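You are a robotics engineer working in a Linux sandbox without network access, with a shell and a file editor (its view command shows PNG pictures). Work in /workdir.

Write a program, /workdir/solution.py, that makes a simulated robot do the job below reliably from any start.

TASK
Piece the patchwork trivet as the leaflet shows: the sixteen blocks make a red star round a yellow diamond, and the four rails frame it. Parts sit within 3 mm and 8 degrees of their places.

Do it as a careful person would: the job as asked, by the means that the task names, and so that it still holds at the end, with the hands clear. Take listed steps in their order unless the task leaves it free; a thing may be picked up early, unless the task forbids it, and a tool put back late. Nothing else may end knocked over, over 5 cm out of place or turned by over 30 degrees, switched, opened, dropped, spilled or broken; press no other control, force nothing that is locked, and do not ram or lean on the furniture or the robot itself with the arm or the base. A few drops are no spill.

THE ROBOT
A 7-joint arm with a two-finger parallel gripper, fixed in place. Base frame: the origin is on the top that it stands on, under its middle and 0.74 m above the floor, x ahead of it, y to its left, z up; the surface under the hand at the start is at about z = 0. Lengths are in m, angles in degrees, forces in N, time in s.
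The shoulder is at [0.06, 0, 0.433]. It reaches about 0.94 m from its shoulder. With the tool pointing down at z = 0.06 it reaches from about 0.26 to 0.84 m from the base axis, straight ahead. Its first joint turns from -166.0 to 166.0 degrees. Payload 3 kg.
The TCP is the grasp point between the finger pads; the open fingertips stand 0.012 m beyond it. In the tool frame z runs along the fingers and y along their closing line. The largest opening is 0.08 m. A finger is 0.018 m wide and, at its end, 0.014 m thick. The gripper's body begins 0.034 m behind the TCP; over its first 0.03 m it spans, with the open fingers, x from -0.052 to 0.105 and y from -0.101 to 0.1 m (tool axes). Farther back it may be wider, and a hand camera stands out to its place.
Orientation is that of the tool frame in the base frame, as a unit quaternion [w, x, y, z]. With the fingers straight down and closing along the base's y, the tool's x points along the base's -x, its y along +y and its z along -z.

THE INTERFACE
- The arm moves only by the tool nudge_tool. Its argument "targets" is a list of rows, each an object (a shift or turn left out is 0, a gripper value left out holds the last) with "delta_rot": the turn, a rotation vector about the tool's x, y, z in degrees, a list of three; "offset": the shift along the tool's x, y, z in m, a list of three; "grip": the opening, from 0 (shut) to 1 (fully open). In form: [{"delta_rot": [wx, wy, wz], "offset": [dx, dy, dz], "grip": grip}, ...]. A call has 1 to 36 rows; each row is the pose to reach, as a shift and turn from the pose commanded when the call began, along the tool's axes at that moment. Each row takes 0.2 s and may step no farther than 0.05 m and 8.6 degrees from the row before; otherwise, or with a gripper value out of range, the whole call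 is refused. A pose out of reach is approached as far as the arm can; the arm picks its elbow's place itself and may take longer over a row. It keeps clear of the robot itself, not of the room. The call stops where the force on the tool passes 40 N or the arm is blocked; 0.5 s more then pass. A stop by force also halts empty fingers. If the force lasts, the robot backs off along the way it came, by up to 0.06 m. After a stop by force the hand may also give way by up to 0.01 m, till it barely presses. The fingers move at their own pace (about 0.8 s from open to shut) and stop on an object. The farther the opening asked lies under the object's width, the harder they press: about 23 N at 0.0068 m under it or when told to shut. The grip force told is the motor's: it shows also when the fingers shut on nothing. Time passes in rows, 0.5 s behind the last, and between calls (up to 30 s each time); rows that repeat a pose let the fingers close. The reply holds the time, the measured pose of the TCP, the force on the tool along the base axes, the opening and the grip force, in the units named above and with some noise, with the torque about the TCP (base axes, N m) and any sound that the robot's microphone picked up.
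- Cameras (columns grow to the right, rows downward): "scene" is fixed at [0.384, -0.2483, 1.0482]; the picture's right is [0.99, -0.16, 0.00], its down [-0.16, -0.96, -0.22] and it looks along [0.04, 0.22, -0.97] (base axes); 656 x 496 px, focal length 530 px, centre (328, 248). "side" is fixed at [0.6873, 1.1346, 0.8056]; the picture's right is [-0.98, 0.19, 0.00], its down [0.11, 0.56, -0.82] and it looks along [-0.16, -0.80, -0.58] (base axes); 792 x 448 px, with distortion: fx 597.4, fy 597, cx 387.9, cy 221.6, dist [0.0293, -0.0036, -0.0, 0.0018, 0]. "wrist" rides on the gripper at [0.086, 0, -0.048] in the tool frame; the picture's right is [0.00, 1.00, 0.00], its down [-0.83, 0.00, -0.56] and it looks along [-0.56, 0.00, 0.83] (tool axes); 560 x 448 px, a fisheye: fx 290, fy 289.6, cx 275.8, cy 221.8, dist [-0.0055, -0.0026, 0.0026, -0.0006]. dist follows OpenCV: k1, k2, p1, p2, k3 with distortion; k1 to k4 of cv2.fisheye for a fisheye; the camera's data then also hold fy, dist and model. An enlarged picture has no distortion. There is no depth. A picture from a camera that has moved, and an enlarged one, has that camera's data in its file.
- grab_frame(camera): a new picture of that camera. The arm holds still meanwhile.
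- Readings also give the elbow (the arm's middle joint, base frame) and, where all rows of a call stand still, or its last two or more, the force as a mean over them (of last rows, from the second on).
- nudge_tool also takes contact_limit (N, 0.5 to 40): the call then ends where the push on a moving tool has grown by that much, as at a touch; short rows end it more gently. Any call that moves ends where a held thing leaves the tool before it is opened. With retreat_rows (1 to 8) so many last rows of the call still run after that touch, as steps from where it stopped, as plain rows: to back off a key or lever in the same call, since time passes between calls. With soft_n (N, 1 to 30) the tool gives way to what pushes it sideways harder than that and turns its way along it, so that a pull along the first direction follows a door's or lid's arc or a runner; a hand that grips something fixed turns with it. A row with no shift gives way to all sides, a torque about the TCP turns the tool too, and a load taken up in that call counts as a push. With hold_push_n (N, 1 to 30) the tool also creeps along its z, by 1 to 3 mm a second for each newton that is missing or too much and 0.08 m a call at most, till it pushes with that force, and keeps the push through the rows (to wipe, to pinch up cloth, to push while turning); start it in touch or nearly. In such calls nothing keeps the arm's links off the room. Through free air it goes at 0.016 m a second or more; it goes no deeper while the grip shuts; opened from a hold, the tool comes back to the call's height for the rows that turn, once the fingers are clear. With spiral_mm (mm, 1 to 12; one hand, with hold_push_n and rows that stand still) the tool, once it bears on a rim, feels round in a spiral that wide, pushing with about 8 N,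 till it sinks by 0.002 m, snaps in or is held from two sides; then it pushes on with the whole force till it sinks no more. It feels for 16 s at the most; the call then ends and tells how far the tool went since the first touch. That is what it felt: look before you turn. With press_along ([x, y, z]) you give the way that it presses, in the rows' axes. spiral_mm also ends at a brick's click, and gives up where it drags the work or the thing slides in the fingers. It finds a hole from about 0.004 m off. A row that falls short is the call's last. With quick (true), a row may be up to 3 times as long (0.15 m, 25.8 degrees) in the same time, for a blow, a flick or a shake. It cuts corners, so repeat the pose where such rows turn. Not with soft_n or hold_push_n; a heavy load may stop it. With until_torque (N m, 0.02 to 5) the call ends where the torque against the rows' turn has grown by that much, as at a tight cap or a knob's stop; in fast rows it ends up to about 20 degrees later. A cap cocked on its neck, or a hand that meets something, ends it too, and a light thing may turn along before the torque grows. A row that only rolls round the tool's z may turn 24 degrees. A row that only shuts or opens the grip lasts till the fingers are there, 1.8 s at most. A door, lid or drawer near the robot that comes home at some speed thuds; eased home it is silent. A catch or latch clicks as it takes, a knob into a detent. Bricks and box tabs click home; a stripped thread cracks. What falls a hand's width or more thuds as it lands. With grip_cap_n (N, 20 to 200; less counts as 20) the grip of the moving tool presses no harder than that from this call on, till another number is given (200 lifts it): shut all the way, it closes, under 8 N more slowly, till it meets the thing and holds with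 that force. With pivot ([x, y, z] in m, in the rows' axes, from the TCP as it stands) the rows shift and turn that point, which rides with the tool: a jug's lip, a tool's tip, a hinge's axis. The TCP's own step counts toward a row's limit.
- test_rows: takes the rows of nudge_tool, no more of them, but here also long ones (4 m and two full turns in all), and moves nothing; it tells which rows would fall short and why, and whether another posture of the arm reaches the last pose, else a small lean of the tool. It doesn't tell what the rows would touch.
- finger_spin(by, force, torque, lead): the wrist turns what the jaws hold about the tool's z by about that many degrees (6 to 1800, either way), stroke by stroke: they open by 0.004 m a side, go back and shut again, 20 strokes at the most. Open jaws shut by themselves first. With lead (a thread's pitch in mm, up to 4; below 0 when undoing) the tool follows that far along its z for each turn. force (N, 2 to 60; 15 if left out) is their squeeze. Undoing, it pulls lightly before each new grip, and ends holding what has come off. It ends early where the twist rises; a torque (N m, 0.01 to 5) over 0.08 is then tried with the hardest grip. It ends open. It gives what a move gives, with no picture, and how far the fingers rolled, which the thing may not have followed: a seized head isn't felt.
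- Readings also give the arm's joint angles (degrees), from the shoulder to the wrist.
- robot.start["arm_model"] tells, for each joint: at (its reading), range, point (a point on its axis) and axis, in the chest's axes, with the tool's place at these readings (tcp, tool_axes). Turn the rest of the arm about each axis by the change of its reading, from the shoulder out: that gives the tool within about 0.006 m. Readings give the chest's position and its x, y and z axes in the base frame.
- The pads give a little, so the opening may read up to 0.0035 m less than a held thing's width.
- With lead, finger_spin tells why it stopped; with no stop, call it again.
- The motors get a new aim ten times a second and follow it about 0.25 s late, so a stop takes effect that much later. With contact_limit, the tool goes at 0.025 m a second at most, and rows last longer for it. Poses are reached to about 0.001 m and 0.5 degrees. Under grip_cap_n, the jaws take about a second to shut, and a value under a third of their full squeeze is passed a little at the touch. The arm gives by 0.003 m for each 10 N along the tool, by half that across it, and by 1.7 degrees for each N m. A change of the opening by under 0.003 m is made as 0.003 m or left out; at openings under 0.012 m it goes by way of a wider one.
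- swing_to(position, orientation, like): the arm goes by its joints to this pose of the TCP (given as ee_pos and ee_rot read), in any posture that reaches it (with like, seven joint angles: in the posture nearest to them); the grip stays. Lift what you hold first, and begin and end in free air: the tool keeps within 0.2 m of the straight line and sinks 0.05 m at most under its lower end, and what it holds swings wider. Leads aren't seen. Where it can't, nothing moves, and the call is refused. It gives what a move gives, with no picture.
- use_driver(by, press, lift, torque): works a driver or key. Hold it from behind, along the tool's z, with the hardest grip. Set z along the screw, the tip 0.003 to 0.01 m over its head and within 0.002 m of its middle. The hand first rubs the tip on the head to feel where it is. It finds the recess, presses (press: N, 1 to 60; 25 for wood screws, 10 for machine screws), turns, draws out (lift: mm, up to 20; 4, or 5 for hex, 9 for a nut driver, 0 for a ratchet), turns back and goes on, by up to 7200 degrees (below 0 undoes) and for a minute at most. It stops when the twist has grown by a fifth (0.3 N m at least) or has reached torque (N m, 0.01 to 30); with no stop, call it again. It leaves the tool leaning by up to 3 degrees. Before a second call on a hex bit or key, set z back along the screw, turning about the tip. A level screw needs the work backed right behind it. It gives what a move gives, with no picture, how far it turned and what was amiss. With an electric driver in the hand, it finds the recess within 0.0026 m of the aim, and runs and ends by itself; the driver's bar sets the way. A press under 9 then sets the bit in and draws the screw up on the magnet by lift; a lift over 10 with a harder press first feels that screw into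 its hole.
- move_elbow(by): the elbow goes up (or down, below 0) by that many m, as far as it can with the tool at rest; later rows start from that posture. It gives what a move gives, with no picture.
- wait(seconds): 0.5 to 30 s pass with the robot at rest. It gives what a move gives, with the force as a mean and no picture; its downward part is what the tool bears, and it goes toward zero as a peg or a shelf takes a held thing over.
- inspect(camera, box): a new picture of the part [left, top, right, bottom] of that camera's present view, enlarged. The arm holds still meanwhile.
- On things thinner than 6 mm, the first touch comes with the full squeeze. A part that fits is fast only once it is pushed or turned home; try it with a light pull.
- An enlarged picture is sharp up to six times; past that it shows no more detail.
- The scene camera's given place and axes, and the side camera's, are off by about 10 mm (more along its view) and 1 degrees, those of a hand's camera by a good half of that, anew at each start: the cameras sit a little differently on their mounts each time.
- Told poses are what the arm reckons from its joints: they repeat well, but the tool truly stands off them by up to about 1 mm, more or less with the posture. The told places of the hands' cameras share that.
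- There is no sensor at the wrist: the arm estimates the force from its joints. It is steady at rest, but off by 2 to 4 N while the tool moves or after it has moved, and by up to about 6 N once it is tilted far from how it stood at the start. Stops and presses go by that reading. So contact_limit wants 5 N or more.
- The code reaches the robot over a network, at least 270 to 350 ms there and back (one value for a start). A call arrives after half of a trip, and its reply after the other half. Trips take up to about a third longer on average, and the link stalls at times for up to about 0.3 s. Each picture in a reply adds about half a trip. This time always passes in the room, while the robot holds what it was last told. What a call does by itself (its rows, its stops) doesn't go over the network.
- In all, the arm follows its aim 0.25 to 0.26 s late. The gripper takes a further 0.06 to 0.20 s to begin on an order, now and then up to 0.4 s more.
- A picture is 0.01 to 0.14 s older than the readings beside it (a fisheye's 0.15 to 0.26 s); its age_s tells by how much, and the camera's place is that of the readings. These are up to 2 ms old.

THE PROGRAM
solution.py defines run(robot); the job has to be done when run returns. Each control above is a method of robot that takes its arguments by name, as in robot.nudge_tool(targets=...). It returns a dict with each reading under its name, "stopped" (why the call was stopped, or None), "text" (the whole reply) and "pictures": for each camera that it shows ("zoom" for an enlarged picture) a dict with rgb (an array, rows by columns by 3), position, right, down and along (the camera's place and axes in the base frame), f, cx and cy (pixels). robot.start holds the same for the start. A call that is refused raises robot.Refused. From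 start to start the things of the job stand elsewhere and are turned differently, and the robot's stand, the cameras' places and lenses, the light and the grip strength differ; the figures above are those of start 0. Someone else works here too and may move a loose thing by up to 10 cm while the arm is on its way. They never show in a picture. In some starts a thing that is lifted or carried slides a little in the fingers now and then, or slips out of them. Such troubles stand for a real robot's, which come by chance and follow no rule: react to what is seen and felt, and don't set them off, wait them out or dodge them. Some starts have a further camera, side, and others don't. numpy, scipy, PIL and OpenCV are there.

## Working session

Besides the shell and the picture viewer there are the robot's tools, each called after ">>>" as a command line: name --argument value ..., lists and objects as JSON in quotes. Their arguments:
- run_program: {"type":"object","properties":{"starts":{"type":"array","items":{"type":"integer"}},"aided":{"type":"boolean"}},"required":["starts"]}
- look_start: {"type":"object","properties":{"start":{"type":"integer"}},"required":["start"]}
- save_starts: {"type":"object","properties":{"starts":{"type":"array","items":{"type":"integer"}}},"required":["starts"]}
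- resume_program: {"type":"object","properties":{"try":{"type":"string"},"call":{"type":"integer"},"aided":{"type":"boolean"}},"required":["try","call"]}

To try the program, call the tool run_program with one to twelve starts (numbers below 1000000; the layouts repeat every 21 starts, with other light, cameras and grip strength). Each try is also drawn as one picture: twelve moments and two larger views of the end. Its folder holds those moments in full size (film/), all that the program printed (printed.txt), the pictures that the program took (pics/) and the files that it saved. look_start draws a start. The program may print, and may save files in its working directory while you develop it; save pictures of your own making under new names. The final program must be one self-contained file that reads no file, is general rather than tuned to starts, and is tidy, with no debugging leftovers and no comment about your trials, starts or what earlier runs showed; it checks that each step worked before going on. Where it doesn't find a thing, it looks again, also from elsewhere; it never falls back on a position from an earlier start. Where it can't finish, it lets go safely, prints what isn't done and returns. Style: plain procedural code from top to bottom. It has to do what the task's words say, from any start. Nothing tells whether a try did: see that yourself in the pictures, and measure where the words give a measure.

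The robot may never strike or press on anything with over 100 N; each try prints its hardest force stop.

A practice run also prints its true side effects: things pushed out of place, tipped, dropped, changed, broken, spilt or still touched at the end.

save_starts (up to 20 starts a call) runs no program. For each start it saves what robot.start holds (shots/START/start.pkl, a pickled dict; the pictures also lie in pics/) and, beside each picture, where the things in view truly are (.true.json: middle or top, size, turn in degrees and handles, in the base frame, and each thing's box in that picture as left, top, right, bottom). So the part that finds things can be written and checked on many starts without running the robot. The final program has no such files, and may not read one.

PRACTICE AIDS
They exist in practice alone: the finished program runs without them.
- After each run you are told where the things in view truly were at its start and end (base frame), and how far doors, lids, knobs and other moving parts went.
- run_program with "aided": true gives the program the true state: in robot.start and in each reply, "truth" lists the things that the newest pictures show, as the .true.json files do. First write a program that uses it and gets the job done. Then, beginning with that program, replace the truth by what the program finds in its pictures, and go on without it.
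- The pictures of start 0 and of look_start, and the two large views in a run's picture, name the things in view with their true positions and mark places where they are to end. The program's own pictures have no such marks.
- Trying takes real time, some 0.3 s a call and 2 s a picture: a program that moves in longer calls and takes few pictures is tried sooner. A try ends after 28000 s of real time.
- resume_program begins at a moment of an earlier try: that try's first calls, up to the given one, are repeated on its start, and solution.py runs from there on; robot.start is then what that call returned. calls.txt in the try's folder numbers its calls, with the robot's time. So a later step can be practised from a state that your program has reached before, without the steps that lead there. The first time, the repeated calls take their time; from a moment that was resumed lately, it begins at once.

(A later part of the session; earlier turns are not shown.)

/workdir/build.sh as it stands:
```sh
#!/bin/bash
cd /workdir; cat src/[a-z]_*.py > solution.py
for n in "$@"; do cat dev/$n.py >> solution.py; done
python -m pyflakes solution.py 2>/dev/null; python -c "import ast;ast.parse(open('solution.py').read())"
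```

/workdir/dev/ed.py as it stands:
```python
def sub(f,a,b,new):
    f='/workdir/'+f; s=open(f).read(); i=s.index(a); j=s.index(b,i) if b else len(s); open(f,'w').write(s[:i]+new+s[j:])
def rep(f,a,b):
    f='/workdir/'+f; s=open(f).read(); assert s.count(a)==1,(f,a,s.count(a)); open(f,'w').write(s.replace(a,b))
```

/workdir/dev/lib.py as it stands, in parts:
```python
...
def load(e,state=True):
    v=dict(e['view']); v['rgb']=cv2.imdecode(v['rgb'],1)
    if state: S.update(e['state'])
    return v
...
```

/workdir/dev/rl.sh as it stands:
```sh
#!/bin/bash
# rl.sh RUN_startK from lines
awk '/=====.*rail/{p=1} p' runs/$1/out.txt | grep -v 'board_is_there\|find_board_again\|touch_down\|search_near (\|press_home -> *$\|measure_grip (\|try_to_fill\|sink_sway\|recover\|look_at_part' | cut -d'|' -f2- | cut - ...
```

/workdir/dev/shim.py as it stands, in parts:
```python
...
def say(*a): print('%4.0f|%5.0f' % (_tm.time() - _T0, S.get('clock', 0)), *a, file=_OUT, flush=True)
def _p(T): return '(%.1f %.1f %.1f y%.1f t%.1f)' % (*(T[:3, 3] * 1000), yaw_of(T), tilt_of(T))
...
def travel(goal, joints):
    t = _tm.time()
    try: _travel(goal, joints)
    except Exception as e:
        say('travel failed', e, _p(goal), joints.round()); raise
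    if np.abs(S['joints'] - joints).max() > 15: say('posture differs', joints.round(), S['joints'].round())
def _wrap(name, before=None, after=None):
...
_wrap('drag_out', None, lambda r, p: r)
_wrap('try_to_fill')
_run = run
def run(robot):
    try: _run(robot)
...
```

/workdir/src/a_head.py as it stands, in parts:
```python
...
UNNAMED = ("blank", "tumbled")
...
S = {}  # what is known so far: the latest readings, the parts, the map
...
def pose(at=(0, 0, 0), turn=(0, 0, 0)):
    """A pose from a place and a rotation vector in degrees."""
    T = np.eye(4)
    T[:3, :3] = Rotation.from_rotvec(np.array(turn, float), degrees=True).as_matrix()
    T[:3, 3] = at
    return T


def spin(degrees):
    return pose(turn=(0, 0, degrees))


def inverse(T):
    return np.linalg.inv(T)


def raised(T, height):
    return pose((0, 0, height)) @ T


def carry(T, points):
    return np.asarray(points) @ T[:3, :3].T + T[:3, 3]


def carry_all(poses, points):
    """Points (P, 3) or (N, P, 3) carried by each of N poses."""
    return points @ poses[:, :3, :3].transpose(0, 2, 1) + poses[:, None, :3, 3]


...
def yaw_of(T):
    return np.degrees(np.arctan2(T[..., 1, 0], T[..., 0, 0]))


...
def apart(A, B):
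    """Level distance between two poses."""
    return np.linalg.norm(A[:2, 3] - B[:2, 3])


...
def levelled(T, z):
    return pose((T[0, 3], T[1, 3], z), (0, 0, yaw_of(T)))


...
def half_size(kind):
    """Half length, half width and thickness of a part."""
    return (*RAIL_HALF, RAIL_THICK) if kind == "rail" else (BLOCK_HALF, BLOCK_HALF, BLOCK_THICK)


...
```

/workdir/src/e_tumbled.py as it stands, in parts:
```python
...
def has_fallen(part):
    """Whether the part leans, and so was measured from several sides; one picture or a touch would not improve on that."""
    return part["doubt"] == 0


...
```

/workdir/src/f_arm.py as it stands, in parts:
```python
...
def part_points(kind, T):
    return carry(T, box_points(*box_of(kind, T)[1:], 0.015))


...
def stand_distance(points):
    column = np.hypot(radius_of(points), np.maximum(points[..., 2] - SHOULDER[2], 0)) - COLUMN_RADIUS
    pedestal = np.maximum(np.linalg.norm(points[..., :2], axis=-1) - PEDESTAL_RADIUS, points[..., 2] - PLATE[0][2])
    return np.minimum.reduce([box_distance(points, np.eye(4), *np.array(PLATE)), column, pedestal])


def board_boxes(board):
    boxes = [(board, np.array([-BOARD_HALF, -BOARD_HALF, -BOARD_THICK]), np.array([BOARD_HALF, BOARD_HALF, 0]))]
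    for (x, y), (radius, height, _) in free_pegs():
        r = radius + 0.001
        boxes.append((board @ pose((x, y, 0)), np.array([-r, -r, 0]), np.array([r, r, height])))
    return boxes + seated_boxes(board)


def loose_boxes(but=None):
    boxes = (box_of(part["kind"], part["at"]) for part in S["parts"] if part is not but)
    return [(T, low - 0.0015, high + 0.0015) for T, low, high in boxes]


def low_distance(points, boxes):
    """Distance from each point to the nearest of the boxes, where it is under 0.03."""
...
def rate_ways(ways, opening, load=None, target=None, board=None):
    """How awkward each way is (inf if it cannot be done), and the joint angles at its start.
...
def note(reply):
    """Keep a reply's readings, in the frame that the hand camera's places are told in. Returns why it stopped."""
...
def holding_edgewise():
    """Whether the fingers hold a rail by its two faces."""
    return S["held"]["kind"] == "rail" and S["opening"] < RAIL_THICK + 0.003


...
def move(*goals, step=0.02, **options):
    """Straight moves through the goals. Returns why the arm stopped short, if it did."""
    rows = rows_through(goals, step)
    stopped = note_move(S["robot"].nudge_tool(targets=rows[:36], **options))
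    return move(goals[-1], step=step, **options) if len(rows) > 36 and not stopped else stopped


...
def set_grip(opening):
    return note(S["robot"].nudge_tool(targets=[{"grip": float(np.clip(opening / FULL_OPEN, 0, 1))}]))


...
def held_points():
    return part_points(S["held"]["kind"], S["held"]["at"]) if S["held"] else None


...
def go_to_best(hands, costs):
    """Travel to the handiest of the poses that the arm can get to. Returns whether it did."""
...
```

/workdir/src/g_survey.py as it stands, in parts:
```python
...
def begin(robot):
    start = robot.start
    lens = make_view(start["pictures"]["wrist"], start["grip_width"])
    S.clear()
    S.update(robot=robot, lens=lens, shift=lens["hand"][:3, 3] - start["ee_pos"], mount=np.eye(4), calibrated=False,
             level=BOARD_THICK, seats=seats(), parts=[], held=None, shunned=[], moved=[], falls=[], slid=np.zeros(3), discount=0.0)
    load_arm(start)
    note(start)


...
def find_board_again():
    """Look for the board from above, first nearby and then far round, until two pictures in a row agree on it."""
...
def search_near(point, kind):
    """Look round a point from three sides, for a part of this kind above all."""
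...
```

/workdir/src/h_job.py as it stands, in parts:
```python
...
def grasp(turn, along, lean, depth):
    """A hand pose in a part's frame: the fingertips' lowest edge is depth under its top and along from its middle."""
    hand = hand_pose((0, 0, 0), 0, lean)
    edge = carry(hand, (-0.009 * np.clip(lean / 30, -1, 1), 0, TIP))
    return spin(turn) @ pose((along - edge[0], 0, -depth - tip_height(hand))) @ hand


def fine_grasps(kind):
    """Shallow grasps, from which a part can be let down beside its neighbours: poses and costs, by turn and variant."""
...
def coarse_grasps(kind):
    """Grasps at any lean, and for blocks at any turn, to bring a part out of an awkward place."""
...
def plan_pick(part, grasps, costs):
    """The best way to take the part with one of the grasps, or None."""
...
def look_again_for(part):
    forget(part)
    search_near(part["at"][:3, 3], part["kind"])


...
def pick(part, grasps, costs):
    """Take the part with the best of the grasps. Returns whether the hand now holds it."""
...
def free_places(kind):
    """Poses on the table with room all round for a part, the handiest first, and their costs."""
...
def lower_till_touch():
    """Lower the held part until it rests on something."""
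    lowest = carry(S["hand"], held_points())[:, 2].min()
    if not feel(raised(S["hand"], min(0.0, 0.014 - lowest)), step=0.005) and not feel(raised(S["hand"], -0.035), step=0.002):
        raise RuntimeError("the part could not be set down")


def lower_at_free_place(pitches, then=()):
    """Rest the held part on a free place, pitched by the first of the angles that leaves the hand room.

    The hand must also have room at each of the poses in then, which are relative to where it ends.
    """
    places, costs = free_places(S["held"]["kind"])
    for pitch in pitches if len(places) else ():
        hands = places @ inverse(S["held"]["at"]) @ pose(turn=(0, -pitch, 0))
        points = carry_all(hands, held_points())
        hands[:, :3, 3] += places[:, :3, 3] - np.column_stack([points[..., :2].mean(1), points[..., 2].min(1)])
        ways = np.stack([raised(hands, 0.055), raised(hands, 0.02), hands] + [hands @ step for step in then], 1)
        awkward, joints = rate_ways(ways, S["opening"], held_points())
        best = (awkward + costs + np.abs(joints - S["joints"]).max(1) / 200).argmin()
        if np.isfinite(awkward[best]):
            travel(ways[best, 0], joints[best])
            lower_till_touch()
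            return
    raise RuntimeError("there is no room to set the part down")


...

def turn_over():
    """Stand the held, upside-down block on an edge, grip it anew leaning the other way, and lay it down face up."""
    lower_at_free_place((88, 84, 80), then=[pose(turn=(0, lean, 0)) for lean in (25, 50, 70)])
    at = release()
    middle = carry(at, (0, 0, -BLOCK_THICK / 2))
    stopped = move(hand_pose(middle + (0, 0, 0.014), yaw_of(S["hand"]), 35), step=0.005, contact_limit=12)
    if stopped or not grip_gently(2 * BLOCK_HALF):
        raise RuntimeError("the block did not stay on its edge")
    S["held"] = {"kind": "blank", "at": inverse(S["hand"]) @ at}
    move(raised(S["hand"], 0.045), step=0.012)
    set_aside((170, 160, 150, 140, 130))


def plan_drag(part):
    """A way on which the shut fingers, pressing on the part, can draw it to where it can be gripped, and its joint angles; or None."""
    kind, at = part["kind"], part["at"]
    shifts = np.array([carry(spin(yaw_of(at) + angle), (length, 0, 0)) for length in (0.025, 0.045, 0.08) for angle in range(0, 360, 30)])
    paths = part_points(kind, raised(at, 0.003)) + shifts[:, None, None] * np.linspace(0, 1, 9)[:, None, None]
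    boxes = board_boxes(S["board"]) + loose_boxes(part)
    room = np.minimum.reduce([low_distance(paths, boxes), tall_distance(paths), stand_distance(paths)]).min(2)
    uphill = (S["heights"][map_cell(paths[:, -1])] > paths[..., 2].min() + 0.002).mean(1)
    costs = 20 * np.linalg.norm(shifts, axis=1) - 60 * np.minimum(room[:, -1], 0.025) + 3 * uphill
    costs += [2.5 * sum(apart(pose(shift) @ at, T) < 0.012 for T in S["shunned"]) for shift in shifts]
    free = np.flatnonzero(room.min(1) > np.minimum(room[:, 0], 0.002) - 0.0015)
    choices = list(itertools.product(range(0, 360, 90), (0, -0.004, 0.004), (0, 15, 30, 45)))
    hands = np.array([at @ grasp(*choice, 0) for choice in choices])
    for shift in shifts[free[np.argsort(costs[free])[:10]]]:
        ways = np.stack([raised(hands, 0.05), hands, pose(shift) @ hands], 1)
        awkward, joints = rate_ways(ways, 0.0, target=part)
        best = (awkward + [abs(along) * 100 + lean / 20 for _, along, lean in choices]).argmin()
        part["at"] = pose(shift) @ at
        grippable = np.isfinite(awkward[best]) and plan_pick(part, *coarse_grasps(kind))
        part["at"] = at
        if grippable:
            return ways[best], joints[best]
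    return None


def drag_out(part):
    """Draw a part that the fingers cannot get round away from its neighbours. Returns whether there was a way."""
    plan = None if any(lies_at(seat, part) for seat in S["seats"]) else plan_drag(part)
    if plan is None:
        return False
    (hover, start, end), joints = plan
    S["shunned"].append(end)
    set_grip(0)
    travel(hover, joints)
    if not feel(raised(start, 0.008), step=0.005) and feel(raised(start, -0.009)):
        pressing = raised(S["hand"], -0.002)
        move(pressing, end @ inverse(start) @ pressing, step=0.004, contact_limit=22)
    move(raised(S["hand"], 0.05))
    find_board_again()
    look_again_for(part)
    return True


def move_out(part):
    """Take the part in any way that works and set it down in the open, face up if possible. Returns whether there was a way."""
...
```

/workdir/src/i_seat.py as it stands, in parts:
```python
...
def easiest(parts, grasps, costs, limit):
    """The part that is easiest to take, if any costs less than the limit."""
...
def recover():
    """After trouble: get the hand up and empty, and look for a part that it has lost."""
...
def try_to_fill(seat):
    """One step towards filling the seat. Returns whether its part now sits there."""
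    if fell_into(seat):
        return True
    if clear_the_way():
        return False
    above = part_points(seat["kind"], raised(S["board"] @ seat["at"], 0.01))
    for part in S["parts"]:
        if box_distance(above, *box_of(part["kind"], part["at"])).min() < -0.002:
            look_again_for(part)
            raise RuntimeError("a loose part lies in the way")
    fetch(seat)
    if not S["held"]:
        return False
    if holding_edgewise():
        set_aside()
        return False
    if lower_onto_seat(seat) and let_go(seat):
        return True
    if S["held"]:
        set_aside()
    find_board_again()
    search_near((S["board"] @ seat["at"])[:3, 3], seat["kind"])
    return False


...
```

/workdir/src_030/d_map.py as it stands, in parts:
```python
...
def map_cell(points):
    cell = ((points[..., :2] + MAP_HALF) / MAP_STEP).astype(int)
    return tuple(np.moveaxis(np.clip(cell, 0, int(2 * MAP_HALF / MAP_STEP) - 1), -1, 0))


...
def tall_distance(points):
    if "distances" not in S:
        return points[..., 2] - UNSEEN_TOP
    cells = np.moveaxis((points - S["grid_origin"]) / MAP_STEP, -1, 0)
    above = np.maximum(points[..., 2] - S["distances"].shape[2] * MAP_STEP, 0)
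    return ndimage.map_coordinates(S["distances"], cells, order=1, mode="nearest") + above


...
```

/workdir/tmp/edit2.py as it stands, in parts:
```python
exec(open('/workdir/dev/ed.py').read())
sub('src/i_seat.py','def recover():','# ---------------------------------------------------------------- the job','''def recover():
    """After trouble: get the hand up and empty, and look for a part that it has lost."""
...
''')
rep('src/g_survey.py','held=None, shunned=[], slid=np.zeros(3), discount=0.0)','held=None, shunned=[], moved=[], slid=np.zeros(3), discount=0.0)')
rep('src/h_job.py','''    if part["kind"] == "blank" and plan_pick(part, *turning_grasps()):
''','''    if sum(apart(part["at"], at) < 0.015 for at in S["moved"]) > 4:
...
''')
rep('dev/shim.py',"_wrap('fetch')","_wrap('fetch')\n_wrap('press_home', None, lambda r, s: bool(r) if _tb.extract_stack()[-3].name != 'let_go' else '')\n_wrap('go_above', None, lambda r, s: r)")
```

View /workdir/tmp/a.png

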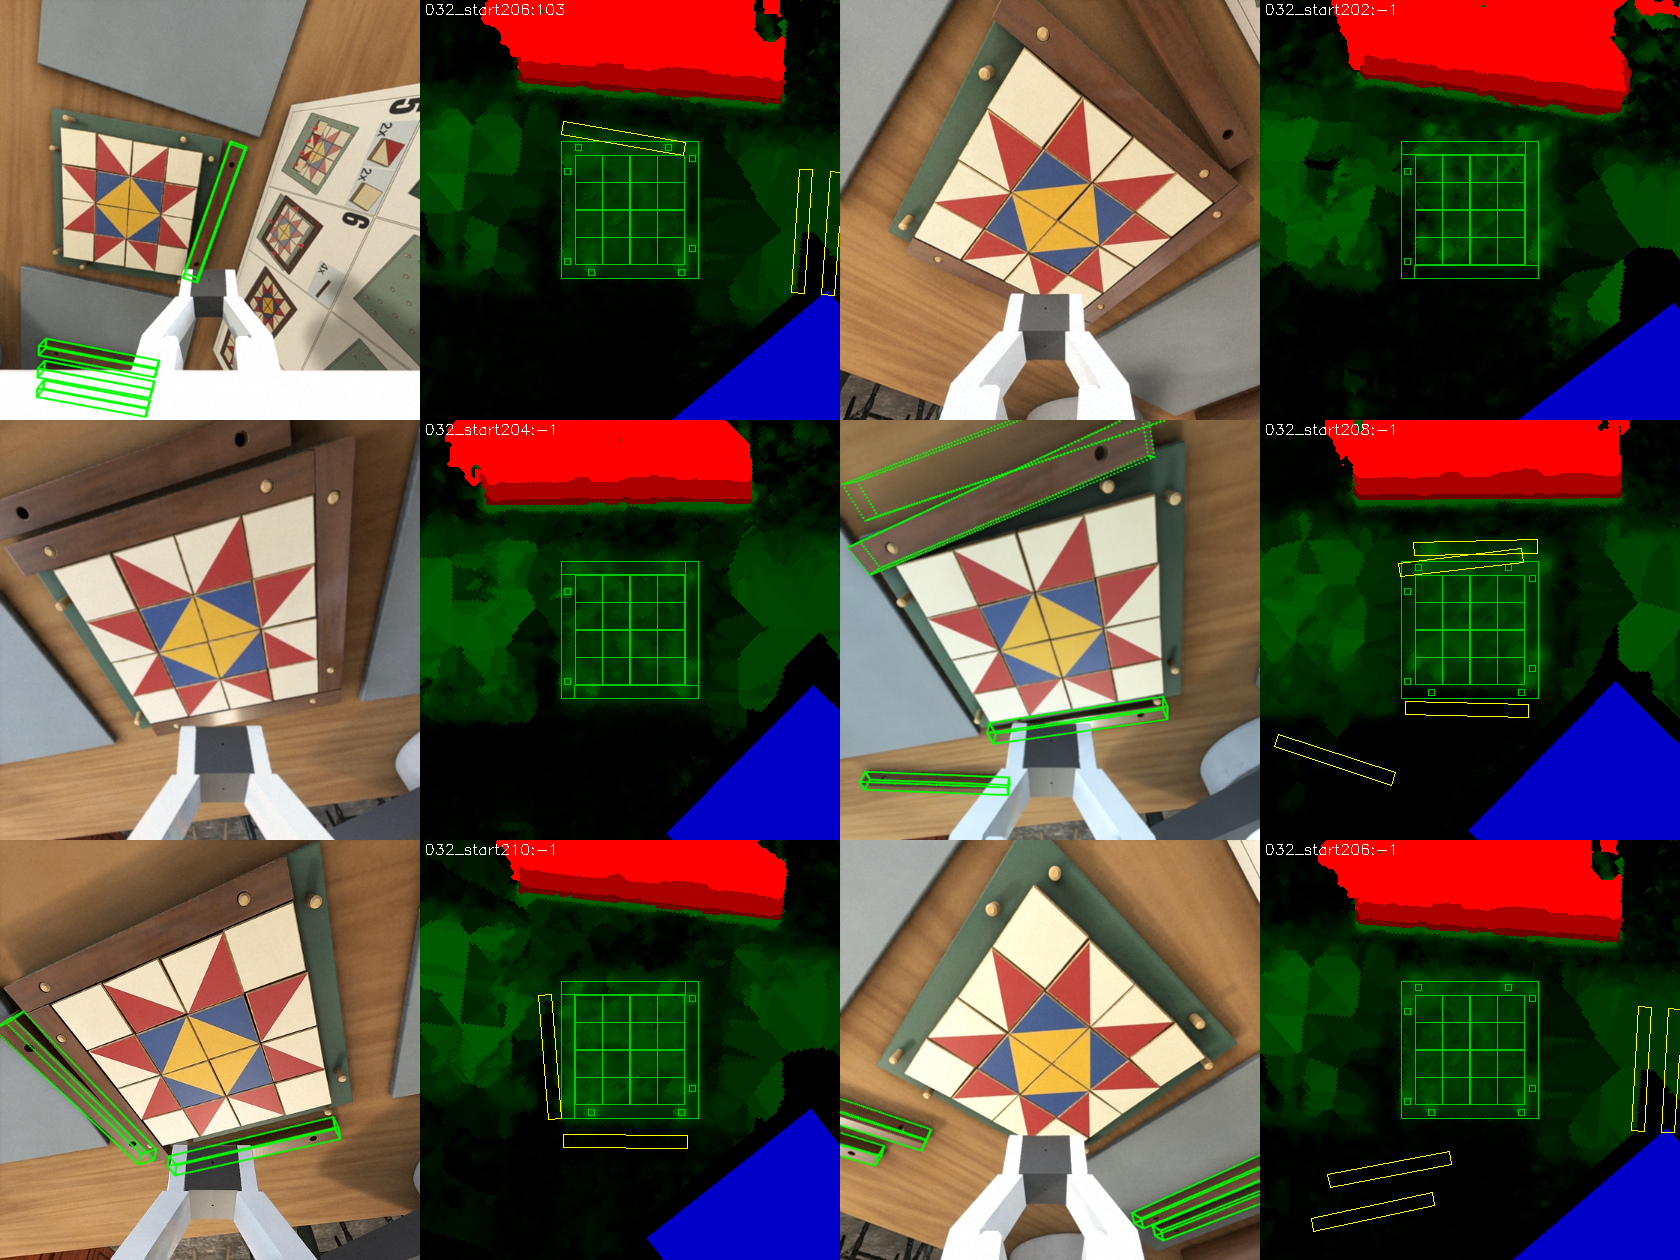

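```bash
cd /workdir && dev/rl.sh 032_start206 1 3000 130 | tail -32; echo; dev/rl.sh 032_start210 1 3000 130 | tail -24
```

```text
12725 fallen_rail -> (404.2 263.6 18.6 y58.4 t2.1)
12725 search_near -> ('v1061', ['rail(367.2 330.5 15.0 y-118.4 t0.0)'])
12725 set_aside -> ('(480.3 220.5 194.8 y-30.1 t0.2)', 'rail', '(404.2 263.6 18.6 y58.4 t2.1)')
12725 move_out ('rail', '(404.2 263.6 18.6 y58.4 t2.1)')
12725 pick ('rail', '(404.2 263.6 18.6 y58.4 t2.1)')
12742 grip_gently -> (True, 0.0129)
12742 close_on -> (True, '(404.2 263.6 18.6 y58.4 t2.1)')
12744 pick -> (True, 0.0129, '(403.4 263.5 78.2 y-122.0 t0.2)', '(-0.5 0.0 4.9 r[   0.    0. -180.])')
12744 set_aside (403.4 263.5 78.2 y-122.0 t0.2)
12767 fallen_rail -> (400.3 265.6 21.5 y59.8 t0.6)
12767 search_near -> ('v1064', ['rail(367.8 330.2 15.3 y-118.4 t0.0)'])
12767 set_aside -> ('(480.1 220.5 194.8 y-29.8 t0.1)', 'rail', '(400.3 265.6 21.5 y59.8 t0.6)')
12767 move_out ('rail', '(400.3 265.6 21.5 y59.8 t0.6)')
12767 pick ('rail', '(400.3 265.6 21.5 y59.8 t0.6)')
12785 grip_gently -> (True, 0.0129)
12785 close_on -> (True, '(400.3 265.6 21.5 y59.8 t0.6)')
12787 pick -> (True, 0.0129, '(399.8 266.1 81.5 y-120.2 t0.3)', '(-0.2 0.0 5.6 r[   0.    0. -180.])')
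12787 set_aside (399.8 266.1 81.5 y-120.2 t0.3)
12810 fallen_rail -> (408.6 264.2 20.4 y59.8 t1.0)
12810 search_near -> ('v1067', ['rail(367.8 330.2 15.3 y-118.4 t0.0)'])
12810 set_aside -> ('(480.6 220.0 194.5 y-30.0 t0.3)', 'rail', '(408.6 264.2 20.4 y59.8 t1.0)')
12810 move_out ('rail', '(408.6 264.2 20.4 y59.8 t1.0)')
12810 pick ('rail', '(408.6 264.2 20.4 y59.8 t1.0)')
12827 grip_gently -> (True, 0.0129)
12827 close_on -> (True, '(408.6 264.2 20.4 y59.8 t1.0)')
12829 pick -> (True, 0.0129, '(407.6 264.1 79.9 y-120.4 t0.4)', '(0.1 -0.0 5.3 r[   0.   -0. -180.])')
12829 set_aside (407.6 264.1 79.9 y-120.4 t0.4)
12853 fallen_rail -> (403.4 262.4 19.7 y60.4 t0.5)
12853 search_near -> ('v1070', ['rail(367.4 330.2 14.8 y-118.5 t0.0)'])
12853 set_aside -> ('(480.3 220.8 194.9 y-30.0 t0.3)', 'rail', '(403.4 262.4 19.7 y60.4 t0.5)')
12861 check_trivet -> ('v1072', [1, 1, 1, 1, 1, 1, 1, 1, 1, 1, 1, 1, 1, 1, 1, 1, 0, 0, 0, 0])
12862 END

 6916 grip_gently -> (True, 0.0129)
 6916 close_on -> (True, '(362.8 326.5 22.9 y29.6 t0.6)')
 6918 pick -> (True, 0.0129, '(362.3 326.4 82.3 y-150.2 t0.2)', '(0.4 0.0 5.5 r[  -0.   -0. -180.])')
 6918 set_aside (362.3 326.4 82.3 y-150.2 t0.2)
 6942 fallen_rail -> (359.7 337.0 16.3 y29.4 t0.5)
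 6942 search_near -> ('v540', ['rail(359.9 337.2 14.5 y-150.6 t0.0)'])
 6942 set_aside -> ('(366.0 320.9 208.9 y120.0 t19.8)', 'rail', '(359.9 337.2 14.5 y-150.6 t0.0)')
 6942 pick ('rail', '(359.9 337.2 14.5 y-150.6 t0.0)')
 6960 grip_gently -> (True, 0.0211)
 6960 close_on -> (True, '(360.8 338.0 14.6 y-150.4 t0.0)')
 6962 pick -> (True, 0.0211, '(359.6 337.4 76.3 y-150.5 t0.0)', '(0.2 0.0 4.6 r[ 0.  0. -0.])')
 6962 mode 0.92
 6965 measure_grip -> (True, 'v542', '(2.3 -0.0 4.8 r[-0.   0.  -0.1])')
 6969 DROP (328.0 137.6 25.6 y-128.0 t0.1) (-16.5 -130.0 9.3 y0.0 t0.2)
 6989 fallen_rail -> (325.4 135.3 14.7 y50.8 t0.7)
 6989 search_near -> ('v545', ['rail(325.3 136.9 14.8 y-129.3 t0.0)'])
 6989 move_out ('rail', '(325.3 136.9 14.8 y-129.3 t0.0)')
 6989 plan_drag ('rail', '(325.3 136.9 14.8 y-129.3 t0.0)')
 6989 plan_drag -> ['(325.3 136.9 76.8 y140.7 t0.0)', '(325.3 136.9 26.8 y140.7 t0.0)', '(300.7 140.9 26.8 y140.7 t0.0)']
 7027 fallen_rail -> (303.6 142.1 14.4 y51.4 t0.4)
 7027 search_near -> ('v550', ['rail(303.8 142.4 14.9 y-128.5 t0.0)'])
 7027 drag_out -> True
 7035 check_trivet -> ('v552', [1, 1, 1, 1, 1, 1, 1, 1, 1, 1, 1, 1, 1, 1, 1, 1, 1, 1, 0, 0])
 7037 END
```

```bash
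cd /workdir && python - <<'EOF'
import glob,re
rows=[]
for d in sorted(glob.glob('runs/02[3-9]*')+glob.glob('runs/03*')):
    try: L=open(d+'/out.txt').read().splitlines()
    except: continue
    t0=None;kind=None;mg=0;npk=0;out=[]
    for i,l in enumerate(L):
        m=re.match(r'\s*\d+\|\s*(\d+) (.*)',l)
        if not m: continue
        t,s=int(m[1]),m[2]
        if s.startswith("pick ('"): kind=s.split("'")[1]
        if s.startswith('close_on -> (True') : t0=t;mg=0;npk+=1; 
        if s.startswith('measure_grip ->'): mg+=1
        if s.startswith('STOPPED') and 'left the tool' in s and t0 is not None:
            p=re.search(r'\(([-\d. ]+) y',s)
            out.append('%s#%d +%ds%s z%s'%(kind[:2],npk,t-t0,'*' if mg else '',p[1].split()[2].split('.')[0] if p else '?'))
    if out: print(d[5:], npk, ' | '.join(out))
EOF
```

```text
023_start35 26 bl#12 +4s z82 | cr#18 +3s z79 | cr#20 +14s* z68
023_start47 27 bl#8 +6s z70 | bl#14 +6s z77 | re#16 +9s z68 | re#18 +3s z72
026_start29 36 tu#12 +1s z58 | ra#27 +4s z66 | ra#34 +2s z71
027_start106 26 cr#5 +4s z69
027_start111 23 bl#7 +9s z67 | cr#16 +7s* z38
028_start110 28 re#4 +4s z79 | bl#12 +12s z93 | bl#15 +2s z66 | cr#23 +4s z83
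030_start116 19 re#5 +4s z75 | re#6 +4s z79
030_start119 73 bl#11 +11s* z68 | bl#13 +7s* z205 | bl#15 +5s z68 | re#17 +8s z45 | re#42 +10s* z51 | re#42 +12s* z53 | bl#67 +2s z64 | bl#68 +1s z69
030_start121 27 cr#4 +4s z71 | bl#12 +9s z68 | ra#22 +2s z54 | ra#26 +2s z59
030_start122 26 bl#7 +4s z81 | bl#13 +2s z86 | re#15 +8s z272 | re#17 +1s z67
030_start134 95 re#3 +6s z73 | cr#19 +3s z72 | cr#20 +6s z68 | cr#21 +2s z57 | cr#21 +38s z30 | tu#23 +5s z73 | re#72 +10s* z162 | re#73 +129s* z106 | bl#75 +9s z109
030_start138 24 re#16 +2s z81 | ra#22 +2s z54
031_start126 42 re#6 +1s z77 | re#9 +4s z77
031_start140 75 re#8 +2s z84 | tu#20 +10s z34 | bl#21 +4s z69 | tu#30 +2s z86 | tu#31 +5s z85 | bl#39 +2s z68 | re#42 +6s z68
031_start145 43 bl#1 +8s z75 | re#3 +2s z65 | bl#13 +5s z68 | re#22 +4s z74 | re#23 +5s z70 | bl#25 +7s z104 | tu#26 +8s z81
032_start200 52 ra#33 +1s z75 | ra#51 +2s z78
032_start202 94 re#4 +5s z203 | bl#9 +4s z68
032_start204 72 re#4 +6s z69 | bl#10 +4s z73 | ra#24 +1s z67 | ra#64 +2s z74
032_start212 33 ra#18 +11s z83 | ra#20 +4s z66
032_start214 60 ra#40 +2s z81 | ra#46 +1s z65 | ra#55 +7s z31
```

```bash
cd /workdir && cat > /tmp/edit3.py <<'EOF'
exec(open('dev/ed.py').read())
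sub('src/h_job.py', 'def lower_at_free_place', 'def turn_over', '''def lower_at_free_place(pitches, roll=0, then=()):
    """Rest the held part on a free place, rolled as given and pitched by the first of the angles that leaves the hand room.

    The hand must also have room at each of the poses in then, which are relative to where it ends.
    """
    places, costs = free_places(S["held"]["kind"])
    for pitch in pitches if len(places) else ():
        hands = places @ pose(turn=(roll, 0, 0)) @ inverse(S["held"]["at"]) @ pose(turn=(0, -pitch, 0))
        points = carry_all(hands, held_points())
        hands[:, :3, 3] += places[:, :3, 3] - np.column_stack([points[..., :2].mean(1), points[..., 2].min(1)])
        ways = np.stack([raised(hands, 0.055), raised(hands, 0.02), hands] + [hands @ step for step in then], 1)
        awkward, joints = rate_ways(ways, S["opening"], held_points())
        best = (awkward + costs + np.abs(joints - S["joints"]).max(1) / 200).argmin()
        if np.isfinite(awkward[best]):
            travel(ways[best, 0], joints[best])
            lower_till_touch()
            return
    raise RuntimeError("there is no room to set the part down")


def release(gap=0.012):
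    """Open the fingers a little. Returns where the part was."""
    at = S["hand"] @ S["held"]["at"]
    set_grip(S["opening"] + gap)
    S["held"] = None
    return at


def lay_flat():
    """Rest a rail that is held by its faces on one edge, leaning almost to its tipping point, and ease it over."""
    nudge = S["held"]["at"] @ pose((0, -0.022, 0.025)) @ inverse(S["held"]["at"])
    lower_at_free_place((0, 5, -5), 25, [nudge])
    at = release(0.005)
    move(S["hand"] @ nudge, step=0.002, contact_limit=12)
    move(raised(S["hand"], 0.04))
    set_grip(0)
    search_near(at[:3, 3], "rail")


def set_aside(pitches=(0, 10, -10, 20, -20, 30, -30, 40, -40, 50, -50)):
    """Put the held part down where there is room on all sides, and see how it lies."""
    if holding_edgewise():
        return lay_flat()
    kind = S["held"]["kind"]
    lower_at_free_place(pitches)
    at = release()
    move(raised(S["hand"], 0.055))
    if kind in UNNAMED:
        set_grip(0)
        search_near(at[:3, 3], kind)
    else:
        top = part_points(kind, at)[:, 2].min() + half_size(kind)[2]
        S["parts"].append({"kind": kind, "at": levelled(at, top), "doubt": 1.0})


''')
rep('src/i_seat.py', '''    if holding_edgewise():
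        set_aside()
        return False
''', '''    if holding_edgewise():
        lay_flat()
        return False
''')
sub('src/h_job.py', 'def plan_drag', 'def drag_out', '''def plan_drag(part):
    """A way on which the shut fingers, pressing on the part, can draw it to where it can be gripped, and its joint angles; or None."""
    kind, at = part["kind"], part["at"]
    shifts = np.array([carry(spin(yaw_of(at) + angle), (length, 0, 0))
                       for length in (0.025, 0.05, 0.1, 0.16, 0.22) for angle in range(0, 360, 30 if length < 0.08 else 10)])
    paths = part_points(kind, raised(at, 0.003)) + shifts[:, None, None] * np.linspace(0, 1, 12)[:, None, None] ** 2
    boxes = board_boxes(S["board"]) + loose_boxes(part)
    room = np.minimum.reduce([low_distance(paths, boxes), tall_distance(paths), stand_distance(paths)]).min(2)
    uphill = (S["heights"][map_cell(paths[:, -1])] > paths[..., 2].min() + 0.002).mean(1)
    costs = 20 * np.linalg.norm(shifts, axis=1) - 60 * np.minimum(room[:, -1], 0.025) + 6 * uphill
    costs += [2.5 * sum(apart(pose(shift) @ at, T) < 0.012 for T in S["drags"]) for shift in shifts]
    free = np.flatnonzero(room.min(1) > np.minimum(room[:, 0], 0.002) - 0.0015)
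    choices = list(itertools.product(range(0, 360, 90), (0, -0.004, 0.004), (0, 15, 30, 45)))
    for shift in shifts[free[np.argsort(costs[free])[:40]]]:
        ahead = 0.6 * half_size(kind)[0] * (shift @ at[:3, 0]) / np.linalg.norm(shift)
        hands = np.array([at @ pose((ahead, 0, 0)) @ grasp(*choice, 0) for choice in choices])
        ways = np.stack([raised(hands, 0.05)] + [pose(share * shift) @ hands for share in (0, 0.25, 0.5, 0.75, 1)], 1)
        awkward, joints = rate_ways(ways, 0.0, target=part)
        best = (awkward + [abs(along) * 100 + lean / 20 for _, along, lean in choices]).argmin()
        part["at"] = pose(shift) @ at
        grippable = np.isfinite(awkward[best]) and plan_pick(part, *coarse_grasps(kind))
        part["at"] = at
        if grippable:
            return ways[best, [0, 1, -1]], joints[best]
    return None


''')
rep('src/h_job.py', '''    S["shunned"].append(end)
    set_grip(0)
''', '''    shift = end @ inverse(start)
    S["drags"].append(shift @ part["at"])
    set_grip(0)
''')
rep('src/h_job.py', '''move(pressing, end @ inverse(start) @ pressing, step=0.004, contact_limit=22)
    move(raised(S["hand"], 0.05))
    find_board_again()
    look_again_for(part)
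''', '''move(pressing, shift @ pressing, step=0.008, contact_limit=22)
        part["at"] = pose((S["hand"] - pressing)[:3, 3] / 2) @ part["at"]
    move(raised(S["hand"], 0.05))
    find_board_again()
    look_again_for(part)
''')
rep('src/g_survey.py', 'moved=[], falls=[]', 'moved=[], falls=[], drags=[]')
rep('dev/shim.py', "_wrap('try_to_fill')", "_wrap('try_to_fill')\n_wrap('lay_flat', lambda: '')\n_wrap('release', lambda *a: _p(S['hand']))")
EOF
python /tmp/edit3.py; cat > dev/t71.py <<'EOF'
exec(open('/workdir/dev/lib.py').read())
for run,(x,y,z,yaw,t) in (('032_start202',(612.1,-33,14,-138.4,0)),('032_start204',(542.3,-62.2,14,-134.7,0)),('032_start210',(325.3,136.9,14.8,-129.3,0))):
    S.update(pickle.load(open(f'/workdir/runs/{run}/Send.pkl','rb'))); S['drags']=[]
    at=pose(np.array((x,y,z))/1000,(0,0,yaw)); part={'kind':'rail','at':at,'doubt':0.0}; S['parts']=[part]
    t=time.time(); r=plan_drag(part)
    print(run,_p(inverse(S['board'])@at), r and [_p(inverse(S['board'])@T) for T in r[0]], round(time.time()-t,1))
EOF
python dev/t71.py; grep -c 'grip_gently -> (True, 0.01' runs/032*/out.txt
```

```text
032_start202 (-15.2 149.6 2.5 y-11.5 t0.0) ['(-75.7 157.8 64.5 y-101.5 t0.0)', '(-75.7 157.8 14.5 y-101.5 t0.0)', '(-235.6 162.1 14.5 y-101.5 t0.0)'] 2.7
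032_start204 (-19.6 129.9 2.2 y0.5 t0.0) ['(41.3 130.4 64.2 y-89.5 t0.0)', '(41.3 130.4 14.2 y-89.5 t0.0)', '(198.6 159.7 14.2 y-89.5 t0.0)'] 5.5
032_start210 (-16.6 -132.3 3.2 y-1.1 t0.0) ['(-47.5 -131.7 65.2 y-91.1 t0.0)', '(-47.5 -131.7 15.2 y-91.1 t0.0)', '(-60.4 -153.1 15.2 y-91.1 t0.0)'] 0.8
runs/032_start200/out.txt:17
runs/032_start202/out.txt:63
runs/032_start204/out.txt:37
runs/032_start206/out.txt:260
runs/032_start208/out.txt:219
runs/032_start210/out.txt:138
runs/032_start212/out.txt:0
runs/032_start214/out.txt:25
```

```bash
cd /workdir && cat > dev/e16.py <<'EOF'

def fill_all(seats):
    rng = np.random.default_rng(1)
    for k in range(26):
        try:
            say('--- round', k)
            if S['held']: recover()
            rails = [p for p in S['parts'] if p['kind'] == 'rail']
            fallen = [p for p in rails if has_fallen(p)]
            if fallen and move_out(fallen[0]):
                S['moved'] = []; continue
            grasps, costs = fine_grasps('rail'); grasps, costs = grasps.reshape(-1, 4, 4), costs.ravel()
            part = easiest(sorted(rails, key=lambda p: apart(p['at'], S['hand'])), grasps, costs, 5)
            if not part or not pick(part, grasps, costs): continue
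            places, c = free_places('rail')
            hands = raised(places[:60], 0.115) @ pose(turn=(rng.uniform(60, 80), 0, 0)) @ inverse(S['held']['at'])
            if not go_to_best(hands, c[:60]):
                say('no pose'); set_aside(); continue
            at = release(0.03); note(S['robot'].wait(seconds=1)); move(raised(S['hand'], .03)); set_grip(0)
            search_near(at[:3, 3], 'rail')
        except Exception as e:
            say('TROUBLE', repr(e)); recover()
    return False
EOF
./build.sh shim e16
```

```text
(no output)
```

>>> run_program --starts '[206,210,208]'

```text
start 206: the program ran to its end; ended at 1218 s after 667 calls; force stops 0; side effects: none; picture: runs/033_start206/film.png
truly, at the start (base frame, m): trivet backboard middle [0.475, 0.027, 0.013], turned -131.0 degrees; cream quilt block middle [0.742, 0.267, 0.015], turned 123.0 degrees; red and cream quilt block middle [0.543, 0.267, 0.015], turned -139.0 degrees; red and cream quilt block middle [0.692, 0.309, 0.015], turned -133.0 degrees; cream quilt block middle [0.584, 0.195, 0.015], turned -134.0 degrees; red and cream quilt block middle [0.748, 0.143, 0.015], turned -46.0 degrees; blue and yellow quilt block middle [0.311, -0.055, 0.015], turned -41.0 degrees; blue and yellow quilt block middle [0.813, 0.23, 0.015], turned -110.0 degrees; red and cream quilt block middle [0.646, 0.253, 0.015], turned 43.0 degrees; red and cream quilt block middle [0.697, 0.198, 0.015], turned 40.0 degrees; blue and yellow quilt block middle [0.365, -0.107, 0.015], turned 46.0 degrees; blue and yellow quilt block middle [0.257, -0.003, 0.015], turned -42.0 degrees; red and cream quilt block middle [0.686, 0.085, 0.015], turned 134.0 degrees; cream quilt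 block middle [0.419, -0.16, 0.015], turned 136.0 degrees; red and cream quilt block middle [0.635, 0.14, 0.015], turned -139.0 degrees; red and cream quilt block middle [0.559, 0.511, 0.007], turned 111.0 degrees
truly, at the end (base frame, m): trivet backboard middle [0.475, 0.027, 0.013], turned -131.0 degrees; cream quilt block middle [0.742, 0.267, 0.015], turned 123.0 degrees; red and cream quilt block middle [0.543, 0.267, 0.015], turned -139.0 degrees; red and cream quilt block middle [0.692, 0.309, 0.015], turned -133.0 degrees; cream quilt block middle [0.584, 0.195, 0.015], turned -134.0 degrees; red and cream quilt block middle [0.748, 0.143, 0.015], turned -46.0 degrees; blue and yellow quilt block middle [0.311, -0.055, 0.015], turned -41.0 degrees; blue and yellow quilt block middle [0.813, 0.23, 0.015], turned -110.0 degrees; red and cream quilt block middle [0.646, 0.253, 0.015], turned 43.0 degrees; red and cream quilt block middle [0.697, 0.198, 0.015], turned 40.0 degrees; blue and yellow quilt block middle [0.365, -0.107, 0.015], turned 46.0 degrees; blue and yellow quilt block middle [0.257, -0.003, 0.015], turned -42.0 degrees; red and cream quilt block middle [0.686, 0.085, 0.015], turned 134.0 degrees; cream quilt block middle [0.419, -0.16, 0.015], turned 136.0 degrees; red and cream quilt block middle [0.635, 0.14, 0.015], turned -139.0 degrees; red and cream quilt block middle [0.559, 0.511, 0.007], turned 111.0 degrees
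Not done: no part at seats 1 (cream), 2 (red), 3 (red), 4 (cream), 5 (red), 6 (blue), 7 (blue), 8 (red), 9 (red), 10 (blue), 11 (blue), 12 (red), 13 (cream), 14 (red), 15 (red), 16 (cream), 17 (rail), 18 (rail), 19 (rail), 20 (rail)

start 210: the program ran to its end; ended at 1204 s after 656 calls; force stops 0; side effects: none; picture: runs/033_start210/film.png
truly, at the start (base frame, m): trivet backboard middle [0.421, 0.043, 0.013], turned 52.0 degrees; cream quilt block middle [0.741, 0.249, 0.015], turned 134.0 degrees; red and cream quilt block middle [0.431, 0.301, 0.007], turned -129.0 degrees; red and cream quilt block middle [0.688, 0.302, 0.015], turned 135.0 degrees; cream quilt block middle [0.567, 0.182, 0.015], turned -132.0 degrees; red and cream quilt block middle [0.734, 0.136, 0.015], turned -44.0 degrees; blue and yellow quilt block middle [0.283, -0.102, 0.015], turned -42.0 degrees; blue and yellow quilt block middle [0.794, 0.196, 0.015], turned 133.0 degrees; red and cream quilt block middle [0.628, 0.242, 0.015], turned 46.0 degrees; red and cream quilt block middle [0.681, 0.189, 0.015], turned 42.0 degrees; blue and yellow quilt block middle [0.336, -0.155, 0.015], turned 45.0 degrees; blue and yellow quilt block middle [0.23, -0.049, 0.015], turned -43.0 degrees; red and cream quilt block middle [0.684, 0.048, 0.015], turned -76.0 degrees; cream quilt block middle [0.437, -0.196, 0.013], turned -41.0 degrees; red and cream quilt block middle [0.612, -0.018, 0.007], turned -19.0 degrees; red and cream quilt block middle [0.487, 0.389, 0.007], turned 9.0 degrees
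truly, at the end (base frame, m): trivet backboard middle [0.421, 0.043, 0.013], turned 52.0 degrees; cream quilt block middle [0.741, 0.249, 0.015], turned 134.0 degrees; red and cream quilt block middle [0.477, 0.318, 0.007], turned -159.0 degrees; red and cream quilt block middle [0.688, 0.302, 0.015], turned 135.0 degrees; cream quilt block middle [0.567, 0.182, 0.015], turned -132.0 degrees; red and cream quilt block middle [0.734, 0.136, 0.015], turned -44.0 degrees; blue and yellow quilt block middle [0.283, -0.102, 0.015], turned -42.0 degrees; blue and yellow quilt block middle [0.794, 0.196, 0.015], turned 133.0 degrees; red and cream quilt block middle [0.628, 0.242, 0.015], turned 46.0 degrees; red and cream quilt block middle [0.681, 0.189, 0.015], turned 42.0 degrees; blue and yellow quilt block middle [0.336, -0.155, 0.015], turned 45.0 degrees; blue and yellow quilt block middle [0.23, -0.049, 0.015], turned -43.0 degrees; red and cream quilt block middle [0.684, 0.048, 0.015], turned -76.0 degrees; cream quilt block middle [0.437, -0.196, 0.013], turned -41.0 degrees; red and cream quilt block middle [0.612, -0.018, 0.007], turned -19.0 degrees; red and cream quilt block middle [0.487, 0.389, 0.007], turned 9.0 degrees
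Not done: no part at seats 1 (cream), 2 (red), 3 (red), 4 (cream), 5 (red), 6 (blue), 7 (blue), 8 (red), 9 (red), 10 (blue), 11 (blue), 12 (red), 13 (cream), 14 (red), 15 (red), 16 (cream), 17 (rail), 18 (rail), 19 (rail), 20 (rail)

start 208: the program ran to its end; ended at 903 s after 454 calls; force stops 1, the hardest at 48 N; side effects: none; picture: runs/033_start208/film.png
truly, at the start (base frame, m): trivet backboard middle [0.394, -0.056, 0.013], turned 41.0 degrees; cream quilt block middle [0.67, 0.178, 0.015], turned 134.0 degrees; red and cream quilt block middle [0.512, 0.403, 0.007], turned 4.0 degrees; red and cream quilt block middle [0.632, 0.247, 0.015], turned -108.0 degrees; cream quilt block middle [0.497, 0.111, 0.015], turned -132.0 degrees; red and cream quilt block middle [0.686, 0.059, 0.015], turned -121.0 degrees; blue and yellow quilt block middle [0.217, -0.189, 0.015], turned -128.0 degrees; blue and yellow quilt block middle [0.723, 0.125, 0.015], turned 133.0 degrees; red and cream quilt block middle [0.582, 0.192, 0.015], turned 173.0 degrees; red and cream quilt block middle [0.609, 0.09, 0.015], turned 48.0 degrees; blue and yellow quilt block middle [0.265, -0.226, 0.015], turned 45.0 degrees; blue and yellow quilt block middle [0.189, -0.11, 0.015], turned -35.0 degrees; red and cream quilt block middle [0.603, 0.005, 0.015], turned 136.0 degrees; cream quilt block middle [0.318, -0.279, 0.015], turned 135.0 degrees; red and cream quilt block middle [0.55, 0.058, 0.015], turned -137.0 degrees; red and cream quilt block middle [0.409, 0.352, 0.007], turned 32.0 degrees
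truly, at the end (base frame, m): trivet backboard middle [0.394, -0.056, 0.013], turned 41.0 degrees; cream quilt block middle [0.67, 0.178, 0.015], turned 134.0 degrees; red and cream quilt block middle [0.512, 0.403, 0.007], turned 4.0 degrees; red and cream quilt block middle [0.632, 0.247, 0.015], turned -108.0 degrees; cream quilt block middle [0.497, 0.111, 0.015], turned -132.0 degrees; red and cream quilt block middle [0.686, 0.059, 0.015], turned -121.0 degrees; blue and yellow quilt block middle [0.217, -0.189, 0.015], turned -128.0 degrees; blue and yellow quilt block middle [0.723, 0.125, 0.015], turned 133.0 degrees; red and cream quilt block middle [0.582, 0.191, 0.015], turned 173.0 degrees; red and cream quilt block middle [0.609, 0.09, 0.015], turned 48.0 degrees; blue and yellow quilt block middle [0.265, -0.226, 0.015], turned 45.0 degrees; blue and yellow quilt block middle [0.189, -0.11, 0.015], turned -35.0 degrees; red and cream quilt block middle [0.603, 0.005, 0.015], turned 136.0 degrees; cream quilt block middle [0.318, -0.279, 0.015], turned 135.0 degrees; red and cream quilt block middle [0.55, 0.058, 0.015], turned -137.0 degrees; red and cream quilt block middle [0.416, 0.356, 0.007], turned 27.0 degrees
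Giving up: there is no room to set the part down
Not done: no part at seats 1 (cream), 2 (red), 3 (red), 4 (cream), 5 (red), 6 (blue), 7 (blue), 8 (red), 9 (red), 10 (blue), 11 (blue), 12 (red), 13 (cream), 14 (red), 15 (red), 16 (cream), 17 (rail), 18 (rail), 19 (rail), 20 (rail)
```

```bash
cd /workdir; for s in 206 210 208; do echo "== $s"; python - <<EOF
import re
out=[]
for l in open('runs/033_start$s/out.txt'):
    s=l.split(None,1)[-1] if 0 else re.sub(r'^\s*\d+\|\s*\d+ ','',l.strip())
    if s.startswith('--- round'): out.append('|')
    elif s.startswith('grip_gently'): out.append('g'+s.split(', ')[1][3:-1].ljust(3,'0')+('' if 'True' in s else '!'))
    elif s.startswith('lay_flat'): out.append('LAY' if 'raised' not in s else 'ERR')
    elif s.startswith('fallen_rail'): out.append('z'+(s.split()[4]+'/'+s.split()[-1][:-1] if '(' in s else '-'))
    elif s.startswith(('STOPPED','TROUBLE','no pose','drag_out','close_on -> (False')): out.append('['+s[:150]+']')
print(' '.join(out))
EOF
done
```

```text
== 206
| g213 z20.7/t0.3 | g061! [close_on -> (False, '(377.8 266.0 20.7 y60.6 t0.3)')] z21.5/t0.4 | g129 LAY z12.0/t0.6 | g213 z13.6/t0.5 | g213 z20.4/t1.2 | g129 LAY z13.2/t0.9 | g213 z13.9/t1.3 | g213 z10.7/t0.0 | g213 z12.6/t0.3 | g213 z14.3/t0.4 | g213 z13.3/t1.4 | g213 z12.5/t0.6 | g213 z12.3/t1.1 | g213 z12.9/t0.4 | g213 z13.5/t0.4 | g213 z19.7/t0.1 | g129 LAY z13.2/t0.8 | g213 z13.8/t0.5 | g209 z19.7/t0.2 | g129 LAY z22.4/t0.5 | g129 LAY z14.0/t0.5 | g213 z12.7/t0.2 | g213 z20.5/t0.4 | g129 LAY z13.8/t1.1 | g213 z14.1/t0.1 | g213 z20.9/t0.2
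== 210
| g211 z13.6/t0.8 | g211 z15.9/t0.4 | g211 z12.8/t0.0 | g211 z13.7/t0.1 | g211 z21.7/t0.7 | g133 LAY z13.5/t0.3 | g211 z21.1/t0.6 | g133 LAY z13.6/t0.2 | g211 z22.0/t0.5 | g133 LAY z13.7/t0.4 | g211 z21.0/t0.1 | g133 LAY z13.0/t0.7 | g211 z13.0/t0.7 | g211 z22.4/t4.9 | g211 | g211 z11.9/t0.4 | g211 z14.4/t0.2 | g211 z15.6/t2.0 | g211 z13.6/t0.5 | g211 z12.6/t0.1 | g211 z13.8/t0.7 | g211 z13.6/t0.3 | g211 z22.6/t0.5 | g133 LAY z14.0/t0.3 | g211 z13.1/t0.2 | g211 z21.5/t0.9
== 208
| g214 z12.9/t0.3 | g214 z- | g214 z13.4/t0.9 | g214 z13.8/t0.1 | g214 z13.6/t0.5 | g214 z13.7/t0.4 | g214 z21.1/t0.4 | g133 LAY z13.5/t0.1 | g214 z13.6/t0.3 | g214 z12.7/t0.0 | g212 z21.8/t0.6 | g133 LAY z13.5/t0.1 | g214 z12.2/t0.7 | g214 z11.3/t0.2 | [STOPPED stopped in row 4: the force on the tool passed its limit at 48 N (the readings are from after the stop); the commanded pose is now the measure] [close_on -> (False, '(232.3 233.6 14.0 y-86.2 t0.0)')] z14.8/t1.5 | [close_on -> (False, '(229.4 242.3 22.0 y-88.2 t0.0)')] z14.7/t0.8 | g214 [no pose] [TROUBLE RuntimeError('there is no room to set the part down')]
```

```bash
cd /workdir && grep -v 'board_is_there\|search_near (' runs/033_start208/out.txt | tail -36 | cut -d'|' -f2- | cut -c1-330
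```

```text
  798 STOPPED stopped in row 4: the force on the tool passed its limit at 48 N (the readings are from after the stop); the commanded pose is now the measured one (228.6 294.1 34.6 y93.8 t0.3) [0.3, -0.1, -0.2]
  798 close_on -> (False, '(232.3 233.6 14.0 y-86.2 t0.0)')
  800 find_board_again 
  807 find_board_again -> (395.0 -54.6 11.4 y-138.7 t0.0)
  813 posture differs [ 55.  -1.  -1. 162.  -3.  39.  -3.] [ 34.  -1.  21. 163.  -2.  38.  -3.]
  822 fallen_rail -> (230.8 230.9 14.8 y92.2 t1.5)
  822 search_near -> ('v82', ['rail(229.7 231.1 14.8 y-87.9 t0.0)', 'rail(295.8 249.6 15.9 y-88.3 t0.0)', 'rail(271.3 224.5 14.4 y-89.0 t0.0)'])
  822 pick -> (False, 0.0, '(303.0 233.3 195.1 y0.2 t0.2)', None)
  822 --- round 15
  822 pick ('rail', '(229.7 231.1 14.8 y-87.9 t0.0)')
  827 look_at_part -> (True, 'v83', '(229.8 233.1 14.0 y-88.2 t0.0)', '0.22')
  835 close_on -> (False, '(229.4 242.3 22.0 y-88.2 t0.0)')
  837 find_board_again 
  844 find_board_again -> (394.9 -54.3 11.4 y-138.7 t0.0)
  850 posture differs [ 56.  -0.  -0. 161.  -2.  39.  -2.] [ 35.  -0.  21. 162.  -2.  39.  -2.]
  855 swing raised Refused('it found no way there; nothing moved')
  868 fallen_rail -> (230.1 230.8 14.7 y91.8 t0.8)
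  868 search_near -> ('v88', ['rail(229.7 231.1 15.0 y-87.9 t0.0)', 'rail(296.0 247.9 14.0 y-88.0 t0.0)', 'rail(271.3 224.5 14.4 y-89.0 t0.0)'])
  868 pick -> (False, 0.0281, '(227.2 246.0 208.3 y120.1 t20.0)', None)
  868 --- round 16
  868 pick ('rail', '(229.7 231.1 15.0 y-87.9 t0.0)')
  876 look_at_part -> (True, 'v89', '(229.8 231.2 15.9 y-87.9 t0.0)', '0.20')
  890 grip_gently -> (True, 0.0214)
  890 close_on -> (True, '(229.8 229.9 14.6 y-87.9 t0.0)')
  891 pick -> (True, 0.0214, '(228.4 250.4 75.9 y91.9 t0.2)', '(-19.8 0.0 4.9 r[  -0.   -0. -180.])')
  891 no pose
  891 set_aside (228.4 250.4 75.9 y91.9 t0.2)
  891 set_aside raised RuntimeError('there is no room to set the part down')
  891 TROUBLE RuntimeError('there is no room to set the part down')
  891 recover (228.4 250.4 75.9 y91.9 t0.2)
  894 measure_grip (-19.8 0.0 4.9 r[  -0.   -0. -180.])
  894 measure_grip -> (True, 'v90', '(-18.2 -0.5 5.2 r[  0.5   0.1 179.8])')
  894 set_aside (228.4 250.3 75.8 y92.0 t0.1)
  894 set_aside raised RuntimeError('there is no room to set the part down')
  894 recover raised RuntimeError('there is no room to set the part down')
  903 END
```

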